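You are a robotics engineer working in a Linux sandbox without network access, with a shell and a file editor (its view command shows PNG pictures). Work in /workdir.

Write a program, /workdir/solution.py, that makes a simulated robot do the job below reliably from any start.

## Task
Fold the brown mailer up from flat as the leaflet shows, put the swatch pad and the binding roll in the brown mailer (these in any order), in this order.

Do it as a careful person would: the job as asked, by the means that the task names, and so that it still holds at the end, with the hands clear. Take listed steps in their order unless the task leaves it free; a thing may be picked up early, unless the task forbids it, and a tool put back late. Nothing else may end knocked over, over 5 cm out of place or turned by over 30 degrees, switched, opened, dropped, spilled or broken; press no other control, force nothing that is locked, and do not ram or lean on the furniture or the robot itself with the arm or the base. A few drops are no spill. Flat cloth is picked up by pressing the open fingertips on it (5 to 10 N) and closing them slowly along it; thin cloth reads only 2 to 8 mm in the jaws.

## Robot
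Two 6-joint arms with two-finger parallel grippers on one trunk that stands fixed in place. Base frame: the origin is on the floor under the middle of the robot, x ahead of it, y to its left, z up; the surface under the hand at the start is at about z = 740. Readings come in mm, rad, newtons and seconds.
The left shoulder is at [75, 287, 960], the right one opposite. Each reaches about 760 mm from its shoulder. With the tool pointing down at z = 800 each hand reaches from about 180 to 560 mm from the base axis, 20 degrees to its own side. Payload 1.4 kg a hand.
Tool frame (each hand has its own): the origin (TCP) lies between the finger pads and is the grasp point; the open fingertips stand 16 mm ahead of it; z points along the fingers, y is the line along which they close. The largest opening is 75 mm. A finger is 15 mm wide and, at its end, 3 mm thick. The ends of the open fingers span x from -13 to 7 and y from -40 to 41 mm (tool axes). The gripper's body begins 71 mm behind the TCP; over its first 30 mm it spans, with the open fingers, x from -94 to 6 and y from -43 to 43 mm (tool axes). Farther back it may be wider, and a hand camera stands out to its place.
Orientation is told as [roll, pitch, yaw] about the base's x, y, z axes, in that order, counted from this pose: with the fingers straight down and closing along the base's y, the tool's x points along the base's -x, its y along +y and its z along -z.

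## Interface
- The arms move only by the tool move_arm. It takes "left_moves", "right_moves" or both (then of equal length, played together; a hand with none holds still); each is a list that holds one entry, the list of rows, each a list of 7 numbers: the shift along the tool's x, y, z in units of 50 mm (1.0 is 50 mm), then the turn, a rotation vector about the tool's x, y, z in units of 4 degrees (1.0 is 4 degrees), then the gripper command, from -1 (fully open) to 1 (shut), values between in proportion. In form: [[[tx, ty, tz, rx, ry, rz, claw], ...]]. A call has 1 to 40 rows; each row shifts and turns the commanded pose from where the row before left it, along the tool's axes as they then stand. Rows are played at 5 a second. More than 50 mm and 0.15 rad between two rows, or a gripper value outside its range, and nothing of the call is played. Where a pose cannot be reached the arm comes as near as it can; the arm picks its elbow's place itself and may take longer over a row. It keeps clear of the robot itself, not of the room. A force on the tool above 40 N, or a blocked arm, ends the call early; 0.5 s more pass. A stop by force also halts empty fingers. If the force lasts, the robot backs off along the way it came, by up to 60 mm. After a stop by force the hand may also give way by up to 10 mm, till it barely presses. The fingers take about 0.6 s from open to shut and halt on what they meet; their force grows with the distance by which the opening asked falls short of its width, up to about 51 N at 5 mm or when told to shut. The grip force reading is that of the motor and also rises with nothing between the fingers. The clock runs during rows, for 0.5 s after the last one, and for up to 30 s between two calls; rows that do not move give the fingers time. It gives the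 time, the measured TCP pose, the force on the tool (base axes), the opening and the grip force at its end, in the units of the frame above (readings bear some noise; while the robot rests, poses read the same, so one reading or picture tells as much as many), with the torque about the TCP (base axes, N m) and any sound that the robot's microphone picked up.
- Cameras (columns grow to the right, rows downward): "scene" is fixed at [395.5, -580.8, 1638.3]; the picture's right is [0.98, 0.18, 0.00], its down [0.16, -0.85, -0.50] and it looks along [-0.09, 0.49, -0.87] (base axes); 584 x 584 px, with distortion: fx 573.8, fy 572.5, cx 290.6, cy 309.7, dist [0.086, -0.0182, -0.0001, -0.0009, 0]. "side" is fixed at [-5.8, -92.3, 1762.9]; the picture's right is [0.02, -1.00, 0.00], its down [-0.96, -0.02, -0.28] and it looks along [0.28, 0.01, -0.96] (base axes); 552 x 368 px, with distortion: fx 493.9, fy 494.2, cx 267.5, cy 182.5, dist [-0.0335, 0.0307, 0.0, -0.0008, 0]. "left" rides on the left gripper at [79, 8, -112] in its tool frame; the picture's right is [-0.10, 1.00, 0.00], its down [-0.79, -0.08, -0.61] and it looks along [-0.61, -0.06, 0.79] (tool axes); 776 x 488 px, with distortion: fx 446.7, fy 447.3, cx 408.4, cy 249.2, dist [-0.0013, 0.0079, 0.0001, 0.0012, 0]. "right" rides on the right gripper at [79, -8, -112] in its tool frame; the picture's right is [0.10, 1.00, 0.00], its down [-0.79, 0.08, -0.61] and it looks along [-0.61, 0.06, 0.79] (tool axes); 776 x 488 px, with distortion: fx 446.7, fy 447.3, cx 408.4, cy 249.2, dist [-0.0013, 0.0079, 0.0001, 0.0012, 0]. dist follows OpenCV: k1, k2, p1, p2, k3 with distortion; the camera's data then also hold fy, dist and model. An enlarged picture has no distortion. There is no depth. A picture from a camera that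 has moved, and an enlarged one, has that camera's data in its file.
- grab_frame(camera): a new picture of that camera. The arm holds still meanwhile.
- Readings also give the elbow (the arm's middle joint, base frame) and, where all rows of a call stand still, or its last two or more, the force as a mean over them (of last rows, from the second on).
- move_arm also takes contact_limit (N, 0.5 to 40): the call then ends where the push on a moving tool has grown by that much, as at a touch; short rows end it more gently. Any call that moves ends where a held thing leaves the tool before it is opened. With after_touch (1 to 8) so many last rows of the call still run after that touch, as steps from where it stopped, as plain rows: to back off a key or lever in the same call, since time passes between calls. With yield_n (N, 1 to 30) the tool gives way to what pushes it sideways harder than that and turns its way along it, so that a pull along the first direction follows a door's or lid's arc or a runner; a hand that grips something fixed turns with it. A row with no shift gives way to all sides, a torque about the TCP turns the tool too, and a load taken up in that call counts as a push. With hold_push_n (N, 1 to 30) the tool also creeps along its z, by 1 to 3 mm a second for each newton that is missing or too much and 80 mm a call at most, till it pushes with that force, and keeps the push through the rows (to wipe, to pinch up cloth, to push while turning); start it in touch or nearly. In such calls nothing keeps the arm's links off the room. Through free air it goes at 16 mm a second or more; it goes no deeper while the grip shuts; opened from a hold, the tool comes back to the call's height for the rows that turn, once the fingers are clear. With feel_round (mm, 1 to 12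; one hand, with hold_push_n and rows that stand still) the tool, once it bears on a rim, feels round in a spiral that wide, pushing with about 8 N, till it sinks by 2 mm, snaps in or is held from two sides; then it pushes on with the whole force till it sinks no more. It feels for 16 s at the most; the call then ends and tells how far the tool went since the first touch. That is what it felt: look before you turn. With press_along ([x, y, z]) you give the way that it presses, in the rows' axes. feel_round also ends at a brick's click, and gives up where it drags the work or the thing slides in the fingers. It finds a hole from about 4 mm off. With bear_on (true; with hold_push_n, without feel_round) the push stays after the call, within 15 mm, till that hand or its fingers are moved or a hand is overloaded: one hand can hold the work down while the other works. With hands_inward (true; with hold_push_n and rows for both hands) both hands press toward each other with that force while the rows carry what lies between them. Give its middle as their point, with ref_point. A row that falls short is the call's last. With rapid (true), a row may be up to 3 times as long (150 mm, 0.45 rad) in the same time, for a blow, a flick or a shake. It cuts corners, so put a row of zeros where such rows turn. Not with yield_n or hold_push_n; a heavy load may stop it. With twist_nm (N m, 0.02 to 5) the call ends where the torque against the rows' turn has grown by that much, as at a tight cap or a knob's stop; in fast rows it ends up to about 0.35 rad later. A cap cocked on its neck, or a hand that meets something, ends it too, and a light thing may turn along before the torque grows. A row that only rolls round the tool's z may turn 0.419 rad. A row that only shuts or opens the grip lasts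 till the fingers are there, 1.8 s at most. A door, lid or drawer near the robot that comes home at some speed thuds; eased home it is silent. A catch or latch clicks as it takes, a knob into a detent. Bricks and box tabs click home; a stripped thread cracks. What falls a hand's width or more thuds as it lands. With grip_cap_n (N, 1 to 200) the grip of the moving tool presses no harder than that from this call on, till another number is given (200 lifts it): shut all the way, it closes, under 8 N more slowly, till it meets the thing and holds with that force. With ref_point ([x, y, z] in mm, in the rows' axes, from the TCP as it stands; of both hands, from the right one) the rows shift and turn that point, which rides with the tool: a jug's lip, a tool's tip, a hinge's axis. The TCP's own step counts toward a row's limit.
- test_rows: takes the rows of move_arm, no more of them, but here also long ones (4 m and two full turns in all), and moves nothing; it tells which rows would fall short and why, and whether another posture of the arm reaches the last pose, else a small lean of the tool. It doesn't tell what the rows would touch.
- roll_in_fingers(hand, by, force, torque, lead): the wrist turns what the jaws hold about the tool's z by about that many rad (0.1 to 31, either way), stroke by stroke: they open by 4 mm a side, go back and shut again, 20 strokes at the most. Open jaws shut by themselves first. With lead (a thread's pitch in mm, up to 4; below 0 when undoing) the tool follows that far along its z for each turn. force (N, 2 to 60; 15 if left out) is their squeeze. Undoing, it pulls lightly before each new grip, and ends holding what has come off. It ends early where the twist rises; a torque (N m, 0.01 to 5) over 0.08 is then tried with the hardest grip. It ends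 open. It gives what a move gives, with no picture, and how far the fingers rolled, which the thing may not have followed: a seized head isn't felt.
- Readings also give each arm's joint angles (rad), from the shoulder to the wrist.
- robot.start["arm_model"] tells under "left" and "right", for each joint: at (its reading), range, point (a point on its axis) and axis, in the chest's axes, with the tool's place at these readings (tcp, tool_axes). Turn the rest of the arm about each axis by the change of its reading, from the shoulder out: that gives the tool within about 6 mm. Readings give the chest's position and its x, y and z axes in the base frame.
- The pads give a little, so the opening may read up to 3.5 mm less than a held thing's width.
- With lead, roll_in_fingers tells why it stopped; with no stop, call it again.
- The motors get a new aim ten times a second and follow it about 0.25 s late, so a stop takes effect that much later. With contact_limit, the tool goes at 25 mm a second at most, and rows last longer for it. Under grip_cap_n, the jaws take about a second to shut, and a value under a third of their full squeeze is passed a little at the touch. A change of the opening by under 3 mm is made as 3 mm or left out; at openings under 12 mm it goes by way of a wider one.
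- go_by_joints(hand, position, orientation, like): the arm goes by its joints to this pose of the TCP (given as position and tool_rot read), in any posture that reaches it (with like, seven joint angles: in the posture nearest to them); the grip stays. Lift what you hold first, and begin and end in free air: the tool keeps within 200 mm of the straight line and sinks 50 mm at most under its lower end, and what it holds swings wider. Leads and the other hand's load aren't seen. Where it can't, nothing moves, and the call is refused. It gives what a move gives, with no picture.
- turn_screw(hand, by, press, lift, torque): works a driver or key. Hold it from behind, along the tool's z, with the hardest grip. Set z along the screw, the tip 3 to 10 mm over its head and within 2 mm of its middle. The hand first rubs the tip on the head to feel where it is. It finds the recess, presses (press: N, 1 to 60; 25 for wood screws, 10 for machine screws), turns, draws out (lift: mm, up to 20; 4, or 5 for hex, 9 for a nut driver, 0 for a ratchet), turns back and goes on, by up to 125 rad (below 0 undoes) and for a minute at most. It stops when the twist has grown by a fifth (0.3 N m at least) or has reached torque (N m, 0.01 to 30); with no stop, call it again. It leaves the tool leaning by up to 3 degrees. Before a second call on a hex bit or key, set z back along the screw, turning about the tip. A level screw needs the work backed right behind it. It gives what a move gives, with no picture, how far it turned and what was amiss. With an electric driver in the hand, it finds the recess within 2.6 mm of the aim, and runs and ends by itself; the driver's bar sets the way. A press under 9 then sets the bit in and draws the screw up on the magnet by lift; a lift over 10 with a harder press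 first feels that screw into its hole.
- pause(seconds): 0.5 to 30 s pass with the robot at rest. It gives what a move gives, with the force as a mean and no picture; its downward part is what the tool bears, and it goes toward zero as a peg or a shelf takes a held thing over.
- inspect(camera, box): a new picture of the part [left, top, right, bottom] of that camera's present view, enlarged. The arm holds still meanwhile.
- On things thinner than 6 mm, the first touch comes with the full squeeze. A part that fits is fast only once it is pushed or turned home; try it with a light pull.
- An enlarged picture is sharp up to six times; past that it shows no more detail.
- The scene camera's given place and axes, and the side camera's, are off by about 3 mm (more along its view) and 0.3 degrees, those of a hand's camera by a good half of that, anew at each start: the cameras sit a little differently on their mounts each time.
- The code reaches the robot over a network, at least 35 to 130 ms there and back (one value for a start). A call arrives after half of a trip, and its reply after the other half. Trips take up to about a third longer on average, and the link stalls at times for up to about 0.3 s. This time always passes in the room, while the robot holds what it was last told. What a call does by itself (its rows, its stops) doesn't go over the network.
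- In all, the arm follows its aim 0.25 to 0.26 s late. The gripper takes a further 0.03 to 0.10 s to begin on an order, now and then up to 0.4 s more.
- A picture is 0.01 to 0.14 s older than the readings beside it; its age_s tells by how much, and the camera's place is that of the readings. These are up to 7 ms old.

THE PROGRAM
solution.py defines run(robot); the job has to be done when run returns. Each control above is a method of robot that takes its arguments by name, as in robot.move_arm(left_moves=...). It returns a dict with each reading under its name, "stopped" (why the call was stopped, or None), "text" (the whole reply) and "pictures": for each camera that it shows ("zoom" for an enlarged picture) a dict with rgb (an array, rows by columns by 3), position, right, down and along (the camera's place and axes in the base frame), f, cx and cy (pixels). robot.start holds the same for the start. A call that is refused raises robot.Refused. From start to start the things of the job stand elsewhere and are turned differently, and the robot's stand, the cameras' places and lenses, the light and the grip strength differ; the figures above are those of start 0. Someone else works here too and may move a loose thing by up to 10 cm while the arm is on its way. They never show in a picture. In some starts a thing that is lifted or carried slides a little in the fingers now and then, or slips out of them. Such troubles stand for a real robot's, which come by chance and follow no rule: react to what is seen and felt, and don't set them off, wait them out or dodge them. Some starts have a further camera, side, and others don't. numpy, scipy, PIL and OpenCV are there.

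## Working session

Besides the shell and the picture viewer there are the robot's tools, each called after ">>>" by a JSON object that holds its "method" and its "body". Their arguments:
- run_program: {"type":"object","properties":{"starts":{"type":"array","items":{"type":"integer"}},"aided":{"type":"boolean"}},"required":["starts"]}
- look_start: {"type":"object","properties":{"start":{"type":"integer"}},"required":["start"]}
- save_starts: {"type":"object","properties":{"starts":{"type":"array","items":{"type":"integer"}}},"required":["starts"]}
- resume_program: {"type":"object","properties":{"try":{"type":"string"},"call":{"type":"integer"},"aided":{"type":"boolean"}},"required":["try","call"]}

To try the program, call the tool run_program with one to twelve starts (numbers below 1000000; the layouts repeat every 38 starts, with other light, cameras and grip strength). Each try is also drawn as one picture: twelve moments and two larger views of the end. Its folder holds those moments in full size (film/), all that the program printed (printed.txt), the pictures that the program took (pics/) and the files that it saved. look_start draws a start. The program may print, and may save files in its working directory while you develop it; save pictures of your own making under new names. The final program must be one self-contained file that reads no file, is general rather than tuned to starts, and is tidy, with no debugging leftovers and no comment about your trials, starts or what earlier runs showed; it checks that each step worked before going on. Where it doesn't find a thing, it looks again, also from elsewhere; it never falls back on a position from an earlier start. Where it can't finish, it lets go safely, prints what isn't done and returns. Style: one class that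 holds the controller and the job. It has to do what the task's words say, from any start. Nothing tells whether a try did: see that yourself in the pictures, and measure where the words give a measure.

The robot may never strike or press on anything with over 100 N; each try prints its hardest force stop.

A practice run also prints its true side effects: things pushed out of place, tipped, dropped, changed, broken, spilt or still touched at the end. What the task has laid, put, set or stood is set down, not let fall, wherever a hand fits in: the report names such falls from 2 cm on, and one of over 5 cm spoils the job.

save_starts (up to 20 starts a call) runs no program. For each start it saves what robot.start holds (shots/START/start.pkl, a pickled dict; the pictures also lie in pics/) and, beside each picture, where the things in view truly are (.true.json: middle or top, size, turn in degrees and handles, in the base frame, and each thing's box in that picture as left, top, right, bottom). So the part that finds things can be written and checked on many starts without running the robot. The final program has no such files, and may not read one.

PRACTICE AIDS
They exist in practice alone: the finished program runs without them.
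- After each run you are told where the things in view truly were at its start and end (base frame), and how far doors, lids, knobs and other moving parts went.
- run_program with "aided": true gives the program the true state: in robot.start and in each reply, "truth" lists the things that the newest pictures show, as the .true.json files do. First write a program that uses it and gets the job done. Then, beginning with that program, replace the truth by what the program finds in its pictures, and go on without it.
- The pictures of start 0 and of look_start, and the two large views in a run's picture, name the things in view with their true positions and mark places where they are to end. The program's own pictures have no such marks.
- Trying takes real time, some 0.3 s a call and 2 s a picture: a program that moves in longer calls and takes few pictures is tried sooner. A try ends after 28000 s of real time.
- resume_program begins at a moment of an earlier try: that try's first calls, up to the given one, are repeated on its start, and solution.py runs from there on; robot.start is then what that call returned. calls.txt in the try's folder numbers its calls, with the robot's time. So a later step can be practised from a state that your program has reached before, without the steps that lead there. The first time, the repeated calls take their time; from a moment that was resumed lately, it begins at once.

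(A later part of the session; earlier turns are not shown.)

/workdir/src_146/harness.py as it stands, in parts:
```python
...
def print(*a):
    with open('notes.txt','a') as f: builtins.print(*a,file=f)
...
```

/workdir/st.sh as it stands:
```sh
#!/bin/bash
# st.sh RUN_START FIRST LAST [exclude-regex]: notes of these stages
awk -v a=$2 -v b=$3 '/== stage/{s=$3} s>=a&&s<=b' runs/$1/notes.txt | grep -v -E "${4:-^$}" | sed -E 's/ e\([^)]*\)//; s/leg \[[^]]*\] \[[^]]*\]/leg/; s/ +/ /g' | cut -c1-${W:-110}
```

```bash
cd /workdir; for s in 114 142; do W=125 ./st.sh 146_start$s 19 19 'hold:|true|look' | cut -c1-130; done;  W=125 ./st.sh 146_start122 19 19 'hold:|true|look|lift4:|lift12|lift22|slid|free|under|TROUB' | cut -c1-110 | head -70
```

```text
== stage 19 at 1026.8
[1041] rim -0.7: r(-17,192,9) F(2,12,9) g75/0 
[1042] lift4: r(-16,191,11) F(0,9,-2) g75/0 
[1043] lift12: r(-17,191,19) F(0,8,0) g75/0 Ri=2 Rt=2 Ro=3 
[1044] lift22: r(-17,188,29) F(3,6,0) g75/0 Ri=7 Rt=7 
[1046] lift31: r(-17,185,37) F(0,7,1) g75/0 Ri=11 Rt=11 
[1047] lift38: r(-17,181,45) F(-1,7,2) g75/0 Ri=15 Rt=15 
[1048] lift43: r(-17,176,50) F(-1,6,1) g75/0 Ri=19 Rt=23 Ro=-0 
[1049] lift47: r(-16,165,56) F(1,3,0) g75/0 Ri=21 Rt=29 Ro=4 
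[1053] held: r(-16,160,57) F(0,3,1) g75/0 Rt=31 Ro=6 
[1055] free: r(-15,216,59) F(0,0,1) g75/0 Ri=8 Rt=14 Ro=0 
[1065] under -0.9: r(-16,180,30) F(0,0,-2) g75/0 
[1070] up: r(-16,78,101) F(-1,2,1) g75/0 Ri=20 Rt=68 Ro=52 
== stage 19 at 1022.5
[1038] rim -2.2: r(-20,188,8) F(-1,12,11) g75/1 
[1039] rim -1.3: r(-20,189,8) F(-1,11,10) g75/1 
[1040] lift4: r(-19,189,10) F(1,6,-1) g75/2 
[1041] lift12: r(-19,188,18) F(-1,7,0) g75/1 Ro=2 Ri=2 Rt=2 
[1042] lift22: r(-19,186,29) F(-4,9,0) g75/1 Ri=6 Rt=7 
[1043] lift31: r(-19,183,38) F(2,5,0) g75/1 Ro=4 Ri=10 Rt=10 
[1044] lift38: r(-20,180,44) F(0,8,1) g75/1 Ri=13 Rt=13 
[1045] lift43: r(-20,175,50) F(0,6,2) g75/1 Ro=2 Ri=17 Rt=21 
[1046] lift47: r(-20,170,54) F(-2,7,3) g75/1 Ro=-0 Ri=19 Rt=27 
[1050] held: r(-19,170,55) F(-1,6,3) g75/0 
[1052] free: r(-16,215,60) F(1,-1,0) g75/0 Ri=7 Rt=11 
[1062] under -2.2: r(-17,182,28) F(2,0,-1) g75/0 
[1067] up: r(-16,77,99) F(-1,3,1) g75/0 Ro=83 Ri=10 Rt=17 
== stage 19 at 1048.0
[1062] rim -1.1: r(-24,176,11) F(2,7,11) g75/0 
[1063] rim -0.4: r(-24,176,11) F(-3,7,9) g75/0 
[1067] lift31: r(-19,171,41) F(-2,5,0) g75/0 Ro=8 Rt=7 Ri=6 
[1068] lift38: r(-16,160,51) F(0,0,0) g75/0 Ro=0 Rt=-0 Ri=-0 
[1069] lift43: r(-12,152,57) F(-2,2,1) g75/0 
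[1074] held: r(-12,152,58) F(0,0,-1) g75/0 
[1089] up: r(-15,76,102) F(-2,1,0) g75/0 
[1132] rim -1.8: r(-23,180,10) F(-3,9,11) g75/1 
[1133] rim -1.1: r(-23,180,10) F(0,6,11) g75/0 
[1134] rim -0.3: r(-23,180,10) F(-1,6,8) g75/0 
[1138] lift31: r(-17,172,40) F(-2,4,0) g75/0 Ro=8 Rt=6 Ri=6 
[1139] lift38: r(-17,170,45) F(-1,3,0) g75/0 Rt=9 Ri=8 
[1140] lift43: r(-17,167,50) F(0,6,0) g75/0 Ro=9 Rt=11 Ri=10 
[1141] lift47: r(-14,151,58) F(-2,1,-1) g75/0 Ro=1 Rt=-0 Ri=-0 
[1145] held: r(-12,148,61) F(-2,1,1) g75/0 
[1160] up: r(-14,73,102) F(-2,1,0) g75/0 
[1206] rim -1.1: r(-23,177,10) F(-2,7,9) g75/0 
[1210] lift31: r(-19,172,39) F(-1,6,0) g75/0 Ro=8 Rt=6 Ri=6 
[1211] lift38: r(-18,170,43) F(-1,5,0) g75/0 Rt=8 Ri=8 
[1212] lift43: r(-18,167,49) F(-1,5,0) g75/0 Rt=11 Ri=11 
[1213] lift47: r(-15,149,57) F(-1,0,0) g75/0 Ro=0 Rt=-0 Ri=-0 
[1217] held: r(-14,148,58) F(1,0,0) g75/0 
[1232] up: r(-14,74,102) F(0,1,0) g75/0 
[1276] rim -0.7: r(-23,180,9) F(-3,8,11) g75/0 
[1277] rim 0.1: r(-23,180,9) F(0,9,12) g75/0 
[1278] rim 1.1: r(-23,180,9) F(-1,7,11) g75/0 
[1279] rim 1.9: r(-23,177,10) F(-4,6,9) g75/0 
[1283] lift31: r(-18,171,40) F(2,3,-1) g75/0 Ro=8 Rt=7 Ri=6 
[1284] lift38: r(-15,159,52) F(2,-1,-1) g75/0 Ro=0 Rt=-0 Ri=-0 
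[1285] lift43: r(-11,151,56) F(-2,0,0) g75/0 
[1290] held: r(-11,151,57) F(1,1,-1) g75/0 
[1304] up: r(-13,73,101) F(-3,1,0) g75/0 
[1349] rim -1.7: r(-24,181,9) F(-3,9,11) g75/0 
[1350] rim -0.9: r(-24,180,10) F(-4,8,11) g75/0 
[1351] rim -0.1: r(-24,179,10) F(-1,7,9) g75/0 
[1355] lift31: r(-18,171,41) F(-4,6,0) g75/0 Ro=7 Rt=7 Ri=6 
[1356] lift38: r(-17,162,49) F(0,-1,-2) g75/0 Ro=0 Rt=0 Ri=0 
[1357] lift43: r(-12,152,56) F(1,0,-1) g75/0 
[1362] held: r(-11,152,56) F(0,0,0) g75/0 
[1376] up: r(-13,74,104) F(-3,1,0) g75/0 
[1426] rim -1.0: r(-24,180,10) F(-4,7,10) g75/0 
[1430] lift31: r(-18,171,40) F(-2,4,-1) g75/0 Ro=8 Rt=7 Ri=6 
[1432] lift38: r(-18,169,45) F(0,4,-1) g75/0 Rt=8 Ri=8 
[1432] lift43: r(-14,155,55) F(0,0,0) g75/0 Ro=0 Rt=-0 Ri=-0 
[1434] lift47: r(-13,147,59) F(0,-1,-1) g75/0 
[1438] held: r(-13,147,59) F(0,0,-1) g75/0 
[1453] up: r(-15,75,102) F(-2,1,0) g75/0 Rw=-2 
[1497] rim -1.2: r(-23,180,10) F(1,6,10) g75/0 
[1498] rim -0.5: r(-23,180,10) F(0,7,8) g75/1 
[1502] lift31: r(-18,171,40) F(-1,4,-1) g75/0 Ro=7 Rt=7 Ri=6 
[1503] lift38: r(-13,156,50) F(1,1,-2) g75/0 Ro=0 Rt=0 Ri=0 
[1504] lift43: r(-13,152,55) F(0,0,0) g75/0 
[1505] lift47: r(-12,147,59) F(-1,0,0) g75/0 
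[1510] held: r(-12,147,60) F(-1,0,-2) g75/0 
[1525] up: r(-15,74,102) F(-2,1,-1) g75/0 
[1570] rim -0.8: r(-23,180,9) F(-4,7,12) g75/0 
[1572] rim 0.2: r(-23,175,11) F(0,5,6) g75/1 
[1576] lift31: r(-19,171,40) F(-1,5,0) g75/0 Rt=7 Ri=6 
[1577] lift38: r(-19,169,47) F(1,4,0) g75/0 Ro=9 Rt=9 Ri=8 
[1578] lift43: r(-19,167,50) F(0,5,0) g75/0 Rt=11 Ri=10 
[1579] lift47: r(-19,164,55) F(-1,6,0) g75/0 Rt=13 Ri=13 
[1580] lift50: r(-19,161,59) F(-1,5,0) g75/0 Rt=16 Ri=14 
[1584] held: r(-19,161,59) F(-1,6,1) g75/0 
[1599] up: r(-14,73,103) F(-2,1,0) g75/0 
[1649] rim -1.1: r(-23,177,11) F(-1,6,8) g75/0 
[1653] lift31: r(-18,170,39) F(1,3,-1) g75/0 Ro=6 Rt=11 Ri=6 
[1654] lift38: r(-19,167,46) F(-4,5,1) g75/1 Ro=8 Rt=14 Ri=9 
[1655] lift43: r(-18,165,49) F(-1,5,0) g75/0 Rt=15 Ri=11 
[1656] lift47: r(-18,162,54) F(-2,3,1) g75/0 Rt=17 Ri=13 
```

```bash
cd /workdir; cat > t147.py <<'EOF'
import glob,re
for f in sorted(glob.glob('runs/14[1-6]*/notes.txt')+glob.glob('runs/134*/notes.txt')):
    T=open(f).read()
    if 'resumed' in T: continue
    st=re.split(r'== stage (\d+)',T);D={int(st[i]):st[i+1] for i in range(1,len(st),2)};out=[]
    for k,c in((14,'L'),(19,'R')):
        if k+1 not in D: continue
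        a={'o':0,'t':0,'i':0};up=None
        for l in D[k].split('\n'):
            for n,v in re.findall(rf' {c}([oti])=(-?\d+)',l): a[n]=int(v)
            if '] up:' in l: up=dict(a)
        out.append(f"{c} up{up['o']},{up['t']},{up['i']} rest{a['o']},{a['t']},{a['i']} x{D[k].count('TROUBLE')} next{D[k+1].count('TROUBLE')}".ljust(42))
    print(f[5:-10].ljust(13),*out)
EOF
python3 t147.py; W=100 ./st.sh 146_start122 5 5 | sed -n 3,14p | cut -c1-110; sed -n '/^def read_mailer/,/^def /p' src/a2_eye.py
```

```text
134_start10   L up61,62,17 rest32,34,8 x0 next1          R up57,69,13 rest30,38,4 x1 next0         
134_start12   L up52,76,10 rest27,42,1 x0 next0          R up49,76,14 rest49,43,5 x0 next0         
134_start14   L up64,44,35 rest34,23,18 x0 next0         R up59,66,13 rest59,36,5 x0 next0         
134_start16   L up58,44,44 rest30,23,22 x0 next0         R up59,68,13 rest31,37,4 x0 next0         
134_start2    L up53,77,11 rest28,43,1 x0 next0          R up83,18,4 rest45,13,1 x0 next0          
134_start21   L up59,22,70 rest31,9,39 x0 next0          R up52,78,14 rest52,44,4 x1 next0         
134_start26   L up58,64,21 rest30,36,9 x0 next0          R up58,71,14 rest58,39,6 x0 next0         
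134_start3    L up54,72,14 rest28,40,5 x0 next1          R up61,53,27 rest61,29,13 x0 next1        
134_start4    L up60,69,14 rest31,38,6 x0 next0          R up53,74,15 rest53,42,5 x0 next0         
134_start8    L up81,26,4 rest44,18,1 x1 next0           R up81,18,4 rest81,13,1 x1 next0          
141_start44   L up54,72,14 rest28,40,5 x0 next1          R up82,20,4 rest45,15,1 x0 next0          
141_start47   L up81,24,4 rest81,17,1 x0 next0           R up82,22,8 rest82,16,6 x0 next0          
141_start53   L up54,74,16 rest28,42,7 x0 next0          R up53,72,14 rest53,41,5 x0 next0         
141_start55   L up62,19,72 rest33,8,40 x0 next0          R up82,20,8 rest82,14,5 x0 next0          
141_start56   L up82,22,10 rest45,17,8 x0 next0          R up54,72,12 rest54,40,4 x0 next0         
141_start57  
141_start61  
141_start62   L up54,71,15 rest28,40,6 x0 next1          R up56,72,15 rest56,40,6 x0 next0         
141_start63   L up53,66,22 rest27,37,10 x0 next0         R up82,21,4 rest82,15,1 x0 next1          
141_start65   L up57,54,33 rest30,29,16 x0 next0        
141_start67   L up56,58,30 rest29,32,14 x0 next0         R up54,70,14 rest54,39,4 x0 next0         
141_start68   L up54,65,24 rest54,36,11 x0 next0         R up50,76,12 rest50,42,4 x0 next1         
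143_start55  
143_start56  
143_start57   L up57,68,16 rest57,38,6 x0 next0          R up55,73,10 rest55,41,1 x2 next0         
143_start61   L up57,69,14 rest30,38,6 x0 next0          R up53,72,13 rest53,40,4 x0 next0         
143_start70   L up55,52,38 rest29,28,19 x0 next0         R up82,21,8 rest82,16,5 x1 next0          
143_start71   L up55,70,14 rest29,39,6 x0 next0          R up82,16,6 rest82,12,4 x1 next0          
143_start72   L up54,75,14 rest54,42,4 x0 next0          R up57,71,11 rest57,40,1 x0 next0         
143_start73   L up82,24,4 rest82,18,1 x1 next0           R up74,35,5 rest74,23,1 x2 next0          
143_start74   L up57,69,15 rest30,38,6 x0 next0          R up55,72,13 rest55,40,4 x0 next0         
143_start75   L up56,72,11 rest29,40,1 x0 next0          R up53,71,14 rest53,39,5 x0 next0         
146_start107  L up54,73,14 rest28,41,6 x0 next1          R up49,77,11 rest49,44,1 x0 next0         
146_start112  L up52,74,14 rest52,41,4 x0 next0          R up53,72,11 rest53,40,1 x0 next0         
146_start114  L up51,72,14 rest51,40,4 x0 next0          R up52,68,20 rest52,38,9 x0 next0         
146_start119  L up48,76,15 rest48,43,4 x0 next0          R up8,46,5 rest8,46,5 x4 next12           
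146_start122  L up86,10,18 rest47,8,15 x0 next0          R up84,14,3 rest84,10,1 x8 next0          
146_start125  L up56,67,16 rest29,37,8 x0 next1          R up54,74,13 rest54,41,5 x0 next2         
146_start127  L up82,23,4 rest44,17,1 x0 next0           R up82,25,4 rest82,19,1 x0 next0          
146_start132  L up82,24,6 rest45,18,4 x0 next0           R up82,22,9 rest82,16,6 x1 next0          
146_start142  L up55,72,13 rest28,40,5 x0 next0          R up83,17,10 rest83,13,8 x0 next0         
146_start55   L up83,20,11 rest45,15,9 x0 next0          R up55,76,10 rest55,43,1 x0 next0         
[417] over136: l(29,63,41) F(6,1,8) g0/45 back=142 Rbe=-16 Lbe=-16 lid=-3 M[ 3 -2 -2] 
[418] over142: l(27,63,39) F(5,0,10) g0/45 back=145 Rbe=-23 Lbe=-23 lid=-6 M[ 3 -2 -2] 
[420] over146: l(25,63,36) F(4,0,14) g0/45 back=148 Rbe=-32 Lbe=-32 lid=-9 M[ 3 -2 -2] 
[421] over149: l(24,63,33) F(5,1,17) g0/45 back=151 Rbe=-45 Lbe=-45 lid=-14 M[ 3 -2 -2] 
[422] over149: l(23,63,33) F(5,0,16) g0/45 Rbe=-50 Lbe=-50 lid=-16 M[ 3 -2 -2] 
 LEANT [445] the right forearm leant on something, up to 10 N
 LEANT [447] the right forearm leant on something, up to 6 N
[447] true: l(38,222,139) F(0,1,-1) g0/44 back=145 Rbe=-33 Lbe=-33 lid=-5 M[ 3 -2 -2] 
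 LEANT [448] the right forearm leant on something, up to 6 N
 LEANT [449] the right forearm leant on something, up to 7 N
 LEANT [451] the right forearm leant on something, up to 6 N
[458] look41 n131 a0.89 back:91/92: l(-60,204,136) F(-3,0,-1) g0/45 back=92 
def read_mailer(view, pose, angles, creases):
    """Fits the mailer's pose and crease angles to a view; these creases may lie anywhere."""
    loose = {name: 3 for name, angle in angles.items() if angle}
    fit = align(view, pose, angles, (0.25, 1), (4, 1.5), {**loose, **dict.fromkeys(creases, 8)},
                (16, 8, 4))
    if len(fit.edges.chosen) > 25:
        pose = fit.pose
    for crease in creases:
        angles = {**angles, crease: seek_angle(view, pose, angles, crease)}
    if not creases:
        return fit
    return align(view, pose, angles, (0.25, 1), (3, 1), {**loose, **dict.fromkeys(creases, 4)},
                 (8, 4))
```

```bash
cd /workdir; wc -l src/*.py; cat src/a_head.py; cat src/a3_room.py
```

```text
   274 src/a2_eye.py
   134 src/a3_room.py
   227 src/a_head.py
   291 src/b_arm.py
   124 src/c_see.py
   497 src/d_job.py
   402 src/e_pack.py
     3 src/exp.py
     6 src/fine.py
   107 src/harness.py
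  2065 total
"""Folds the mailer up from its flat blank and packs the swatch pad and the binding roll.

Lengths are in mm, forces in N and angles in degrees, except for joint angles. Moves are
written in the mailer's frame: u toward the lid, v toward the moving hand's own side, z up.
"""
import re
from collections import namedtuple
from contextlib import suppress
from functools import lru_cache, partial
from itertools import cycle, product

import cv2
import numpy as np
from scipy.optimize import least_squares
from scipy.spatial import ConvexHull, cKDTree
from scipy.spatial.transform import Rotation

HANDS = ('left', 'right')
SIDE = {'left': 1, 'right': -1}
OTHER = {'left': 'right', 'right': 'left'}
TABLE = 740.0
TABLE_COLOUR, CARD_COLOUR = (82, 102, 123), (184, 154, 119)
CARD = 2.8
JAWS = 75.0
UP = np.array([0.0, 0.0, 1.0])
TIP = (0, 0, 16)
FINGERS_DOWN = np.diag([-1.0, 1.0, -1.0])

# The arm: link lengths, joint ranges, the motors' stiffness (N m / rad) and the joints' sag
# beyond the motors (degrees / N m).
UPPER_ARM, FOREARM, FOREARM_KINK, WRIST = 264.0, 252.2, 0.2408, 74.0
WRIST_TO_TCP, WRIST_MOTOR = np.array([43.8, 0.0, 166.4]), 50.0
JOINT_MIN = np.array([-2.58, -1.53, 0.035, -1.535, -1.535, -2.059])
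JOINT_MAX = np.array([2.58, 2.05, 3.05, 1.535, 1.535, 2.059])
STIFFNESS = np.array([300.0, 330.0, 400.0, 17.0, 15.0, 9.0])
SAG = np.array([0.07, 0.075, 0.02, 0.55, 0.7, 0.7])

# A hand may not come nearer to the robot than this x while it is below this z.
CHEST_FRONT, CHEST_TOP = 162.0, 876.0

# The likely size of each error of an arm: joint zeros, sag and play of the joints,
# turn and shift of the arm's foot, turn and shift of the hand's camera.
ARM_ERRORS = np.r_[[2.5] * 6, 1e-3, 0.02, 0.03, 0.2, 0.25, 0.2, [1e-3] * 3, 0.3, 0.2, 0.2,
                   1, 1, 0.4, 6, 6, 5, [0.2] * 3, 1.5, 1.5, 2]

# The places, and the tool's yaw, roll and lean, from which the hands view the flat blank.
SURVEY = (((-30, 150, 170), (0, 0, -5)), ((0, 160, 110), (0, -12, 20)),
          ((-10, 120, 100), (0, 35, 10)), ((40, 120, 120), (40, 45, -10)),
          ((0, 140, 150), (35, 10, 0)), ((10, 90, 120), (-10, 20, 35)),
          ((-10, 140, 150), (-45, 0, 5)), ((-40, 110, 100), (-80, -15, 30)),
          ((0, 130, 120), (-95, -45, 5)), ((40, 140, 110), (-90, 20, 0)),
          ((20, 170, 170), (-85, 0, -10)))

# How a hand sweeps an ear in: the ear's angle, the tool's yaw, roll and lean, and the place of
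# the fingertips along and up the ear.
EAR_PATHS = {
    ('left', 'back'): ((-44, 77, 40, -18, 52, 39), (0, 36, 50, -4, 48, 36), (50, 30, 57, 6, 43, 25),
                       (100, 24, 52, 22, 40, 24), (158, 37, 52, 30, 41, 23)),
    ('right', 'back'): ((-40, 91, 41, -18, 52, 41), (0, 83, 31, -13, 48, 39),
                        (50, 72, 29, -19, 43, 25), (100, 38, 51, -4, 40, 24),
                        (158, 37, 52, 30, 41, 23)),
    ('left', 'front'): ((-32, 79, 7, -39, 50, 24), (0, 66, 21, -34, 47, 22),
                        (50, 33, 26, -33, 43, 22), (100, 53, 23, -34, 40, 23),
                        (158, 62, 3, -41, 41, 22)),
    ('right', 'front'): ((-32, -98, -33, 34, 51, 22), (0, -107, -44, 31, 48, 22),
                         (50, -111, -36, 34, 43, 22), (100, -64, 18, 42, 41, 22),
                         (158, -86, 16, 48, 41, 22))}

# From where the right hand looks for the things: x, how far right of the mailer, yaw and lean.
LOOKOUTS = ((390, 290, 90, -25), (330, 330, 0, -12), (400, 400, 60, -10), (290, 230, 90, -15),
            (450, 300, 110, -10))

# Where a fingertip may press on the flat blank to drag it.
DRAG_SPOTS = ((-93, 92), (-90, 130), (-35, 132), (0, 92), (35, 132), (92, 130), (93, 92))

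# The things to pack, in the order in which they go in: length, width and height.
ROLL, PAD = 'binding roll', 'swatch pad'
THINGS = {ROLL: (54, 54, 32), PAD: (93, 53, 25)}

# One waypoint: the tool point `ref` goes to `point`, and the tool pushes there with `push`.
Step = namedtuple('Step', 'point turn opening push ref speed rows',
                  defaults=(None, None, (0, 0, 0), TIP, 30, 1))
Order = namedtuple('Order', 'place turn opening')
Push = namedtuple('Push', 'force ref')
NO_PUSH = Push(np.zeros(3), np.zeros(3))
Panel = namedtuple('Panel', 'parent hinge axis corners')
View = namedtuple('View', 'position axes focal centre dist colour card table')
Edges = namedtuple('Edges', 'chosen flat pixels across')
Fit = namedtuple('Fit', 'view pose angles edges pose_doubt angle_doubt')


class Trouble(Exception):
    """A step did not work."""


def vec(*values):
    return np.array(values, float)


def spin(vector):
    """The rotation matrix of a rotation vector in degrees."""
    return cv2.Rodrigues(np.radians(np.asarray(vector, float)))[0]


def spin_of(matrix):
    return Rotation.from_matrix(matrix).as_rotvec(degrees=True)


def tool(yaw, roll=0, lean=0):
    """Fingers down, then leaned toward the camera, rolled toward the +y finger and yawed."""
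    return spin((0, 0, yaw)) @ spin((-roll, 0, 0)) @ spin((0, -lean, 0)) @ FINGERS_DOWN


OVERVIEW = Step((-70, 220, 150), tool(-20, 5, 8))
BESIDE_LID = Step((40, 225, 140), tool(-10, 20, 10))
BOX_VIEW = Step((-20, 185, 165), tool(-90), JAWS)
WALL_VIEWS = {'front': Step((-35, 205, 135), tool(-90, 0, 5), JAWS),
              'back': Step((-50, 205, 135), tool(-90, 0, 5), 0)}

# How one hand pins the floor while the other works.
HOLDS = {'back': Step(vec(-26, 55, 5), tool(-100, -50, 8), 0, vec(0, 0, -18)),
         'front': Step(vec(-12, 40, 5), tool(-10, 0, 20), 50, vec(-4, 0, -24)),
         'right ears': Step(vec(26, 40, 5), tool(-8, 0, 37), 50, vec(-4, 0, -24)),
         'left side': Step(vec(15, 40, 5), tool(-32, 0, 42), 50, vec(0, 0, -22)),
         'right side': Step(vec(8, 36, 5), tool(-20, 0, 36), 50, vec(0, 0, -22)),
         'packing': Step(vec(8, -36, 5), tool(-20, 0, 36), 50, vec(0, 0, -22))}


def drawn_back(step, far, up):
    """The step, taken back along the fingers and raised."""
    return step._replace(point=step.point - far * step.turn[:, 2] + up * UP)


def blend(x, table):
    """Interpolates the rows of a table whose first column is x."""
    table = np.array(table, float)
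    return np.array([np.interp(x, table[:, 0], column) for column in table[:, 1:].T])


def joint_room(q):
    """How far (mm at the tool) the joints are from their ends."""
    return 200 * np.minimum(q - JOINT_MIN, JOINT_MAX - q).min()


def subdivide(orders):
    """The orders, with more put between them wherever one row of move_arm would be too long."""
    close = orders[:1]
    for last, order in zip(orders, orders[1:]):
        shift, swing = order.place - last.place, spin_of(last.turn.T @ order.turn)
        count = int(max(np.linalg.norm(shift) / 49, np.linalg.norm(swing) / 8.5)) + 1
        close += [Order(last.place + shift * part, last.turn @ spin(swing * part), order.opening)
                  for part in np.arange(1, count) / count] + [order]
    return close


def row_between(last, order):
    return np.r_[(order.place - last.place) @ last.turn / 50, spin_of(last.turn.T @ order.turn) / 4,
                 np.clip(1 - 2 * order.opening / JAWS, -1, 1)].round(7).tolist()


def inside(corners, points):
    """Which points lie in a convex polygon."""
    edges = np.roll(corners, -1, 0) - corners
    sides = (edges[:, 0] * (points[..., None, 1] - corners[:, 1])
             - edges[:, 1] * (points[..., None, 0] - corners[:, 0]))
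    return (sides >= 0).all(-1) | (sides <= 0).all(-1)


def mailer_panels():
    """The panels of the flat blank, each with the hinge that joins it to its parent."""
    def across(*half):
        return np.array(half + tuple((u, -v) for u, v in half[::-1]), float)

    panels = {
        'floor': Panel(None, None, None, across((-64, 103.3), (64, 103.3))),
        'front': Panel('floor', (-64, 0), (0, 1), across((-122, 101.4), (-64, 101.4))),
        'back': Panel('floor', (64, 0), (0, -1), across((64, 101.4), (122, 101.4))),
        'lid': Panel('back', (122, 0), (0, -1), across((122, 93), (247, 93))),
        'tuck': Panel('lid', (247, 0), (0, -1),
                      across((247, 88), (278, 88), (288, 85), (295.5, 77), (299, 65)))}
    ear = [(67, 100), (120, 100), (117.7, 135), (104, 161), (70, 161), (67, 157)]
    wing = [(126, 92), (129, 104), (138, 117), (155, 129.5), (178, 142), (223, 142), (240, 92)]
    for hand, s in SIDE.items():
        for name, parent, hinge, corners in (
                ('front ear', 'front', 100, [(-u, v) for u, v in ear]),
                ('back ear', 'back', 100, ear),
                ('wing', 'lid', 92, wing),
                ('outer', 'floor', 103.3,
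                 [(-65.4, 103.3), (65.4, 103.3), (65.4, 161.3), (-65.4, 161.3)]),
                ('top', f'{hand} outer', 161.3,
                 [(-65.4, 161.3), (65.4, 161.3), (62, 168), (-62, 168)]),
                ('inner', f'{hand} top', 168, [(-62, 168), (62, 168), (58.7, 225), (-58.7, 225)]),
                ('back tab', f'{hand} inner', 225,
                 [(22, 225), (47, 225), (45.5, 228), (23.5, 228)]),
                ('front tab', f'{hand} inner', 225,
                 [(-22, 225), (-47, 225), (-45.5, 228), (-23.5, 228)])):
            panels[f'{hand} {name}'] = Panel(parent, (0, s * hinge), (s, 0),
                                             np.array(corners) * (1.0, s))
    return panels


PANELS = mailer_panels()


def fold(angles):
    """Each panel's turn and shift from the flat blank, for the given crease angles."""
    frames = {'floor': (np.eye(3), np.zeros(3))}
    for name, panel in list(PANELS.items())[1:]:
        turn = spin(vec(*panel.axis, 0) * angles.get(name, 0))
        hinge = vec(*panel.hinge, CARD / 2)
        parent_turn, parent_shift = frames[panel.parent]
        frames[name] = parent_turn @ turn, parent_shift + parent_turn @ (hinge - turn @ hinge)
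    return frames


def touch(names, angles, spot, turn):
    """Where the tip is when the shut fingers bear on the panels' outside, over a flat spot."""
    back = np.arange(66.0)
    half = np.interp(back, (0, 10, 25, 45, 65), (2.5, 4, 7, 14, 22))
    finger = np.vstack([np.c_[x, y, -back] for x in (5.5 + 0 * back, -6 - back)
                        for y in (half, -half)])
    panel_turn, panel_shift = fold(angles)[names[0]]
    finger = finger @ turn.T @ panel_turn + (*spot, 0)
    over = np.any([inside(PANELS[name].corners, finger) for name in names], 0)
    return panel_turn @ (*spot, -finger[over, 2].max()) + panel_shift


def cells(xs, ys, z):
    return np.stack(np.broadcast_arrays(xs[:, None], ys, z), -1)


def seek_thing(view, name, centre, far):
    """The pose of the thing that best matches a view within that far, and how well (0 to 1)."""
    ticks = np.arange(-far - 60, far + 61, 2.0)
    plane = cells(centre[0] + ticks, centre[1] + ticks, TABLE + THINGS[name][2])
    colour = sample(view.colour, project(view, plane))
    (red, green, blue), chroma = cv2.split(colour), chroma_of(colour)
    white = np.clip((green - 115) / 40, 0, 1) * (chroma < 0.1) * ((chroma > -0.1) | (green > 190))
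    navy = (blue > 1.3 * green) & (green < 125) & (green < 1.3 * red)
    offsets = cells(*[np.arange(-60, 61, 2.0)] * 2, 0)

    def match(mask, *parts):
        template = sum(weight * where / where.sum() for weight, where in parts)
        return cv2.matchTemplate(np.float32(mask), np.float32(template), cv2.TM_CCORR)

    def roll_scores(_):
        radius = np.linalg.norm(offsets, axis=-1)
        return match((red > 1.5 * green) & (red > 1.3 * blue), (-0.3, radius < 11),
                     (1, (radius > 15) & (radius < 27)), (-0.5, (radius > 28) & (radius < 34)))

    def pad_scores(yaw):
        along, across, _ = np.moveaxis(abs(offsets @ spin((0, 0, yaw))), -1, 0)
        beyond = np.maximum(along - 46.5, across - 26.5)
        band = (beyond < 0) & (along < 17)
        ends = match(white, (1, (beyond < 0) & (along > 18)), (-0.3, band),
                     (-0.6, (beyond > 1) & (beyond < 7)))
        return ends * np.minimum(match(navy, (4, band)), 1)

    yaws = np.arange(0, 180, 4 if far < 150 else 10) if name == PAD else [0]
    scores = np.array(list(map(pad_scores if name == PAD else roll_scores, yaws)))
    best, row, column = np.unravel_index(scores.argmax(), scores.shape)
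    return vec(*plane[row + 30, column + 30, :2], yaws[best]), scores.max()


def filled(corners):
    """Points spread over a convex polygon and along its rim."""
    corners, grid = np.array(corners, float), lattice((330, 10), (330, 10))
    rim = [np.linspace(a, b, int(np.linalg.norm(b - a) / 8) + 1, endpoint=False)
           for a, b in zip(corners, np.roll(corners, -1, 0))]
    return np.pad(np.vstack([grid[inside(corners, grid)], *rim]), ((0, 0), (0, 1)))


def moved(points, pose):
    """The points of something that lies on the table at x, y and yaw, in the base frame."""
    return points @ spin((0, 0, pose[2])).T + (pose[0], pose[1], TABLE)


def piled(points, heights):
    return np.vstack([points + height * UP for height in heights])


def nearness(area, pose, points, margin):
    """How far each point comes inside this margin round an area of the mailer's frame."""
    local = (points - (pose[0], pose[1], TABLE)) @ spin((0, 0, pose[2]))
    return np.maximum(margin - area.query(local, distance_upper_bound=margin)[0], 0)


@lru_cache
def hand_balls(opening):
    """Balls that enclose a hand: their centres in the tool's frame, and their radii."""
    finger = ((0, -3, 12, 6), (-3, -2.5, -6, 9), (-19, -2.5, -6, 9), (-7, 1, -29, 13),
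              (-36, 1, -29, 13), (-12, 5, -56, 18), (-40, 5, -56, 18), (-68, 5, -56, 18))
    balls = np.array([(x, s * (opening / 2 + y), z, r) for x, y, z, r in finger for s in (1, -1)]
                     + [(x, y, -85, 22) for x in (-75, -18) for y in (-22, 22)]
                     + [(-44, 0, -135, 32), (-44, 0, -180, 40), (86, 0, -124, 24)])
    return balls[:, :3], balls[:, 3]


HAND_HULL = np.vstack([np.linspace((x, s * y, z), (far_x, s * far_y, far_z), 6) for s in (1, -1)
                       for x, y, z, far_x, far_y, far_z in ((7, 43, 16, 8, 68, -68),
                                                            (-13, 43, 16, -94, 68, -68),
                                                            (104, 20, -112, 100, 20, -135))])
PANEL_POINTS = [filled(panel.corners) for panel in PANELS.values()]
FOOTPRINTS = {ROLL: filled([27 * spin((0, 0, angle))[0, :2] for angle in range(0, 360, 30)]),
              PAD: filled([(46.5, 26.5), (46.5, -26.5), (-46.5, -26.5), (-46.5, 26.5)])}

# Areas of the mailer's frame: the flat blank, where the hands sweep no higher than the things
# before and while the right side is raised, where they come near anything taller, where the
# finished box goes, and the corners of what has to lie on the table.
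BLANK = cKDTree(np.vstack(PANEL_POINTS))
LOW_SWEEP = cKDTree(np.vstack([BLANK.data, filled([(-30, 100), (-30, -240), (-66, -240), (-135, -165),
                                                   (-170, -100), (-170, 100)])]))
SIDE_SWEEP = cKDTree(filled([(66, -100), (62, -230), (25, -290), (-50, -290), (-66, -230),
                             (-66, -100)]))
HIGH_SWEEP = cKDTree(filled([(58, 180), (58, -180), (38, -312), (-130, -318), (-190, -250),
                             (-190, 250), (-130, 318), (38, 312)]))
PACKING_ROOM = filled([(-90, 100), (-90, -130), (40, -130), (110, -185), (300, -185), (300, 100)])
FOOTING = np.array([(u, v, 0) for u, v in ((-64, 103), (-64, -103), (0, 235), (0, -235), (200, 0))])


def chest_gap(place, turn):
    """How far a hand could still move toward the robot; the chest's upper edge is bevelled."""
    x, _, z = np.vstack([place + HAND_HULL @ turn.T, place - turn @ WRIST_TO_TCP - (44, 0, 0)]).T
    return (x - CHEST_FRONT + 4 * np.maximum(z - CHEST_TOP, 0)).min()


def card_points(pose, angles):
    return np.vstack([points @ turn.T + shift
                      for points, turn, shift in zip(PANEL_POINTS, *placed(pose, angles))])


def map_table(views, known):
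    """The table's edges, the spots where something unknown stands, and these with a margin."""
    def solid(mask):
        mask = cv2.morphologyEx(np.uint8(mask), cv2.MORPH_OPEN, np.ones((3, 3)))
        _, parts, sizes, _ = cv2.connectedComponentsWithStats(mask)
        return (mask > 0) & (sizes[parts, cv2.CC_STAT_AREA] > 50)

    spots = cells(np.arange(60, 860, 5.0), np.arange(-560, 640, 5.0), TABLE)
    seen = bare = 0
    for view in views:
        near = np.linalg.norm(spots - view.position, axis=-1) < 2.6 * (view.position[2] - TABLE)
        colour = sample(view.colour, project(view, spots))
        bluest = np.percentile(np.append(chroma_of(view.colour)[view.table > 0], 0), 25)
        table = (sample(view.table, project(view, spots)) > 0.5) & (chroma_of(colour) < 0.55 * bluest)
        seen += near & (table | (colour[..., 1] > 75))
        bare += near & table
    covered = cKDTree(known).query(spots, distance_upper_bound=15)[0] < 15
    sure = solid((bare > 1) & (bare > 0.6 * seen))
    _, parts = cv2.connectedComponents(np.uint8(sure | covered))
    edges = ConvexHull(spots[sure & np.isin(parts, parts[covered])][:, :2]).equations
    open_edges = edges[(edges[:, 0] < 0.15) & (edges[:, 1] > -0.15)]
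    taken = solid((bare < 0.3 * seen) & ~covered & (inset(open_edges, spots) > 12))
    return edges, spots[taken], spots[cv2.dilate(np.uint8(taken), np.ones((5, 5))) > 0]


def inset(edges, points):
    """How far points lie inside the table's edges."""
    return -(points[..., :2] @ edges[:, :2].T + edges[:, 2]).max(-1)
```

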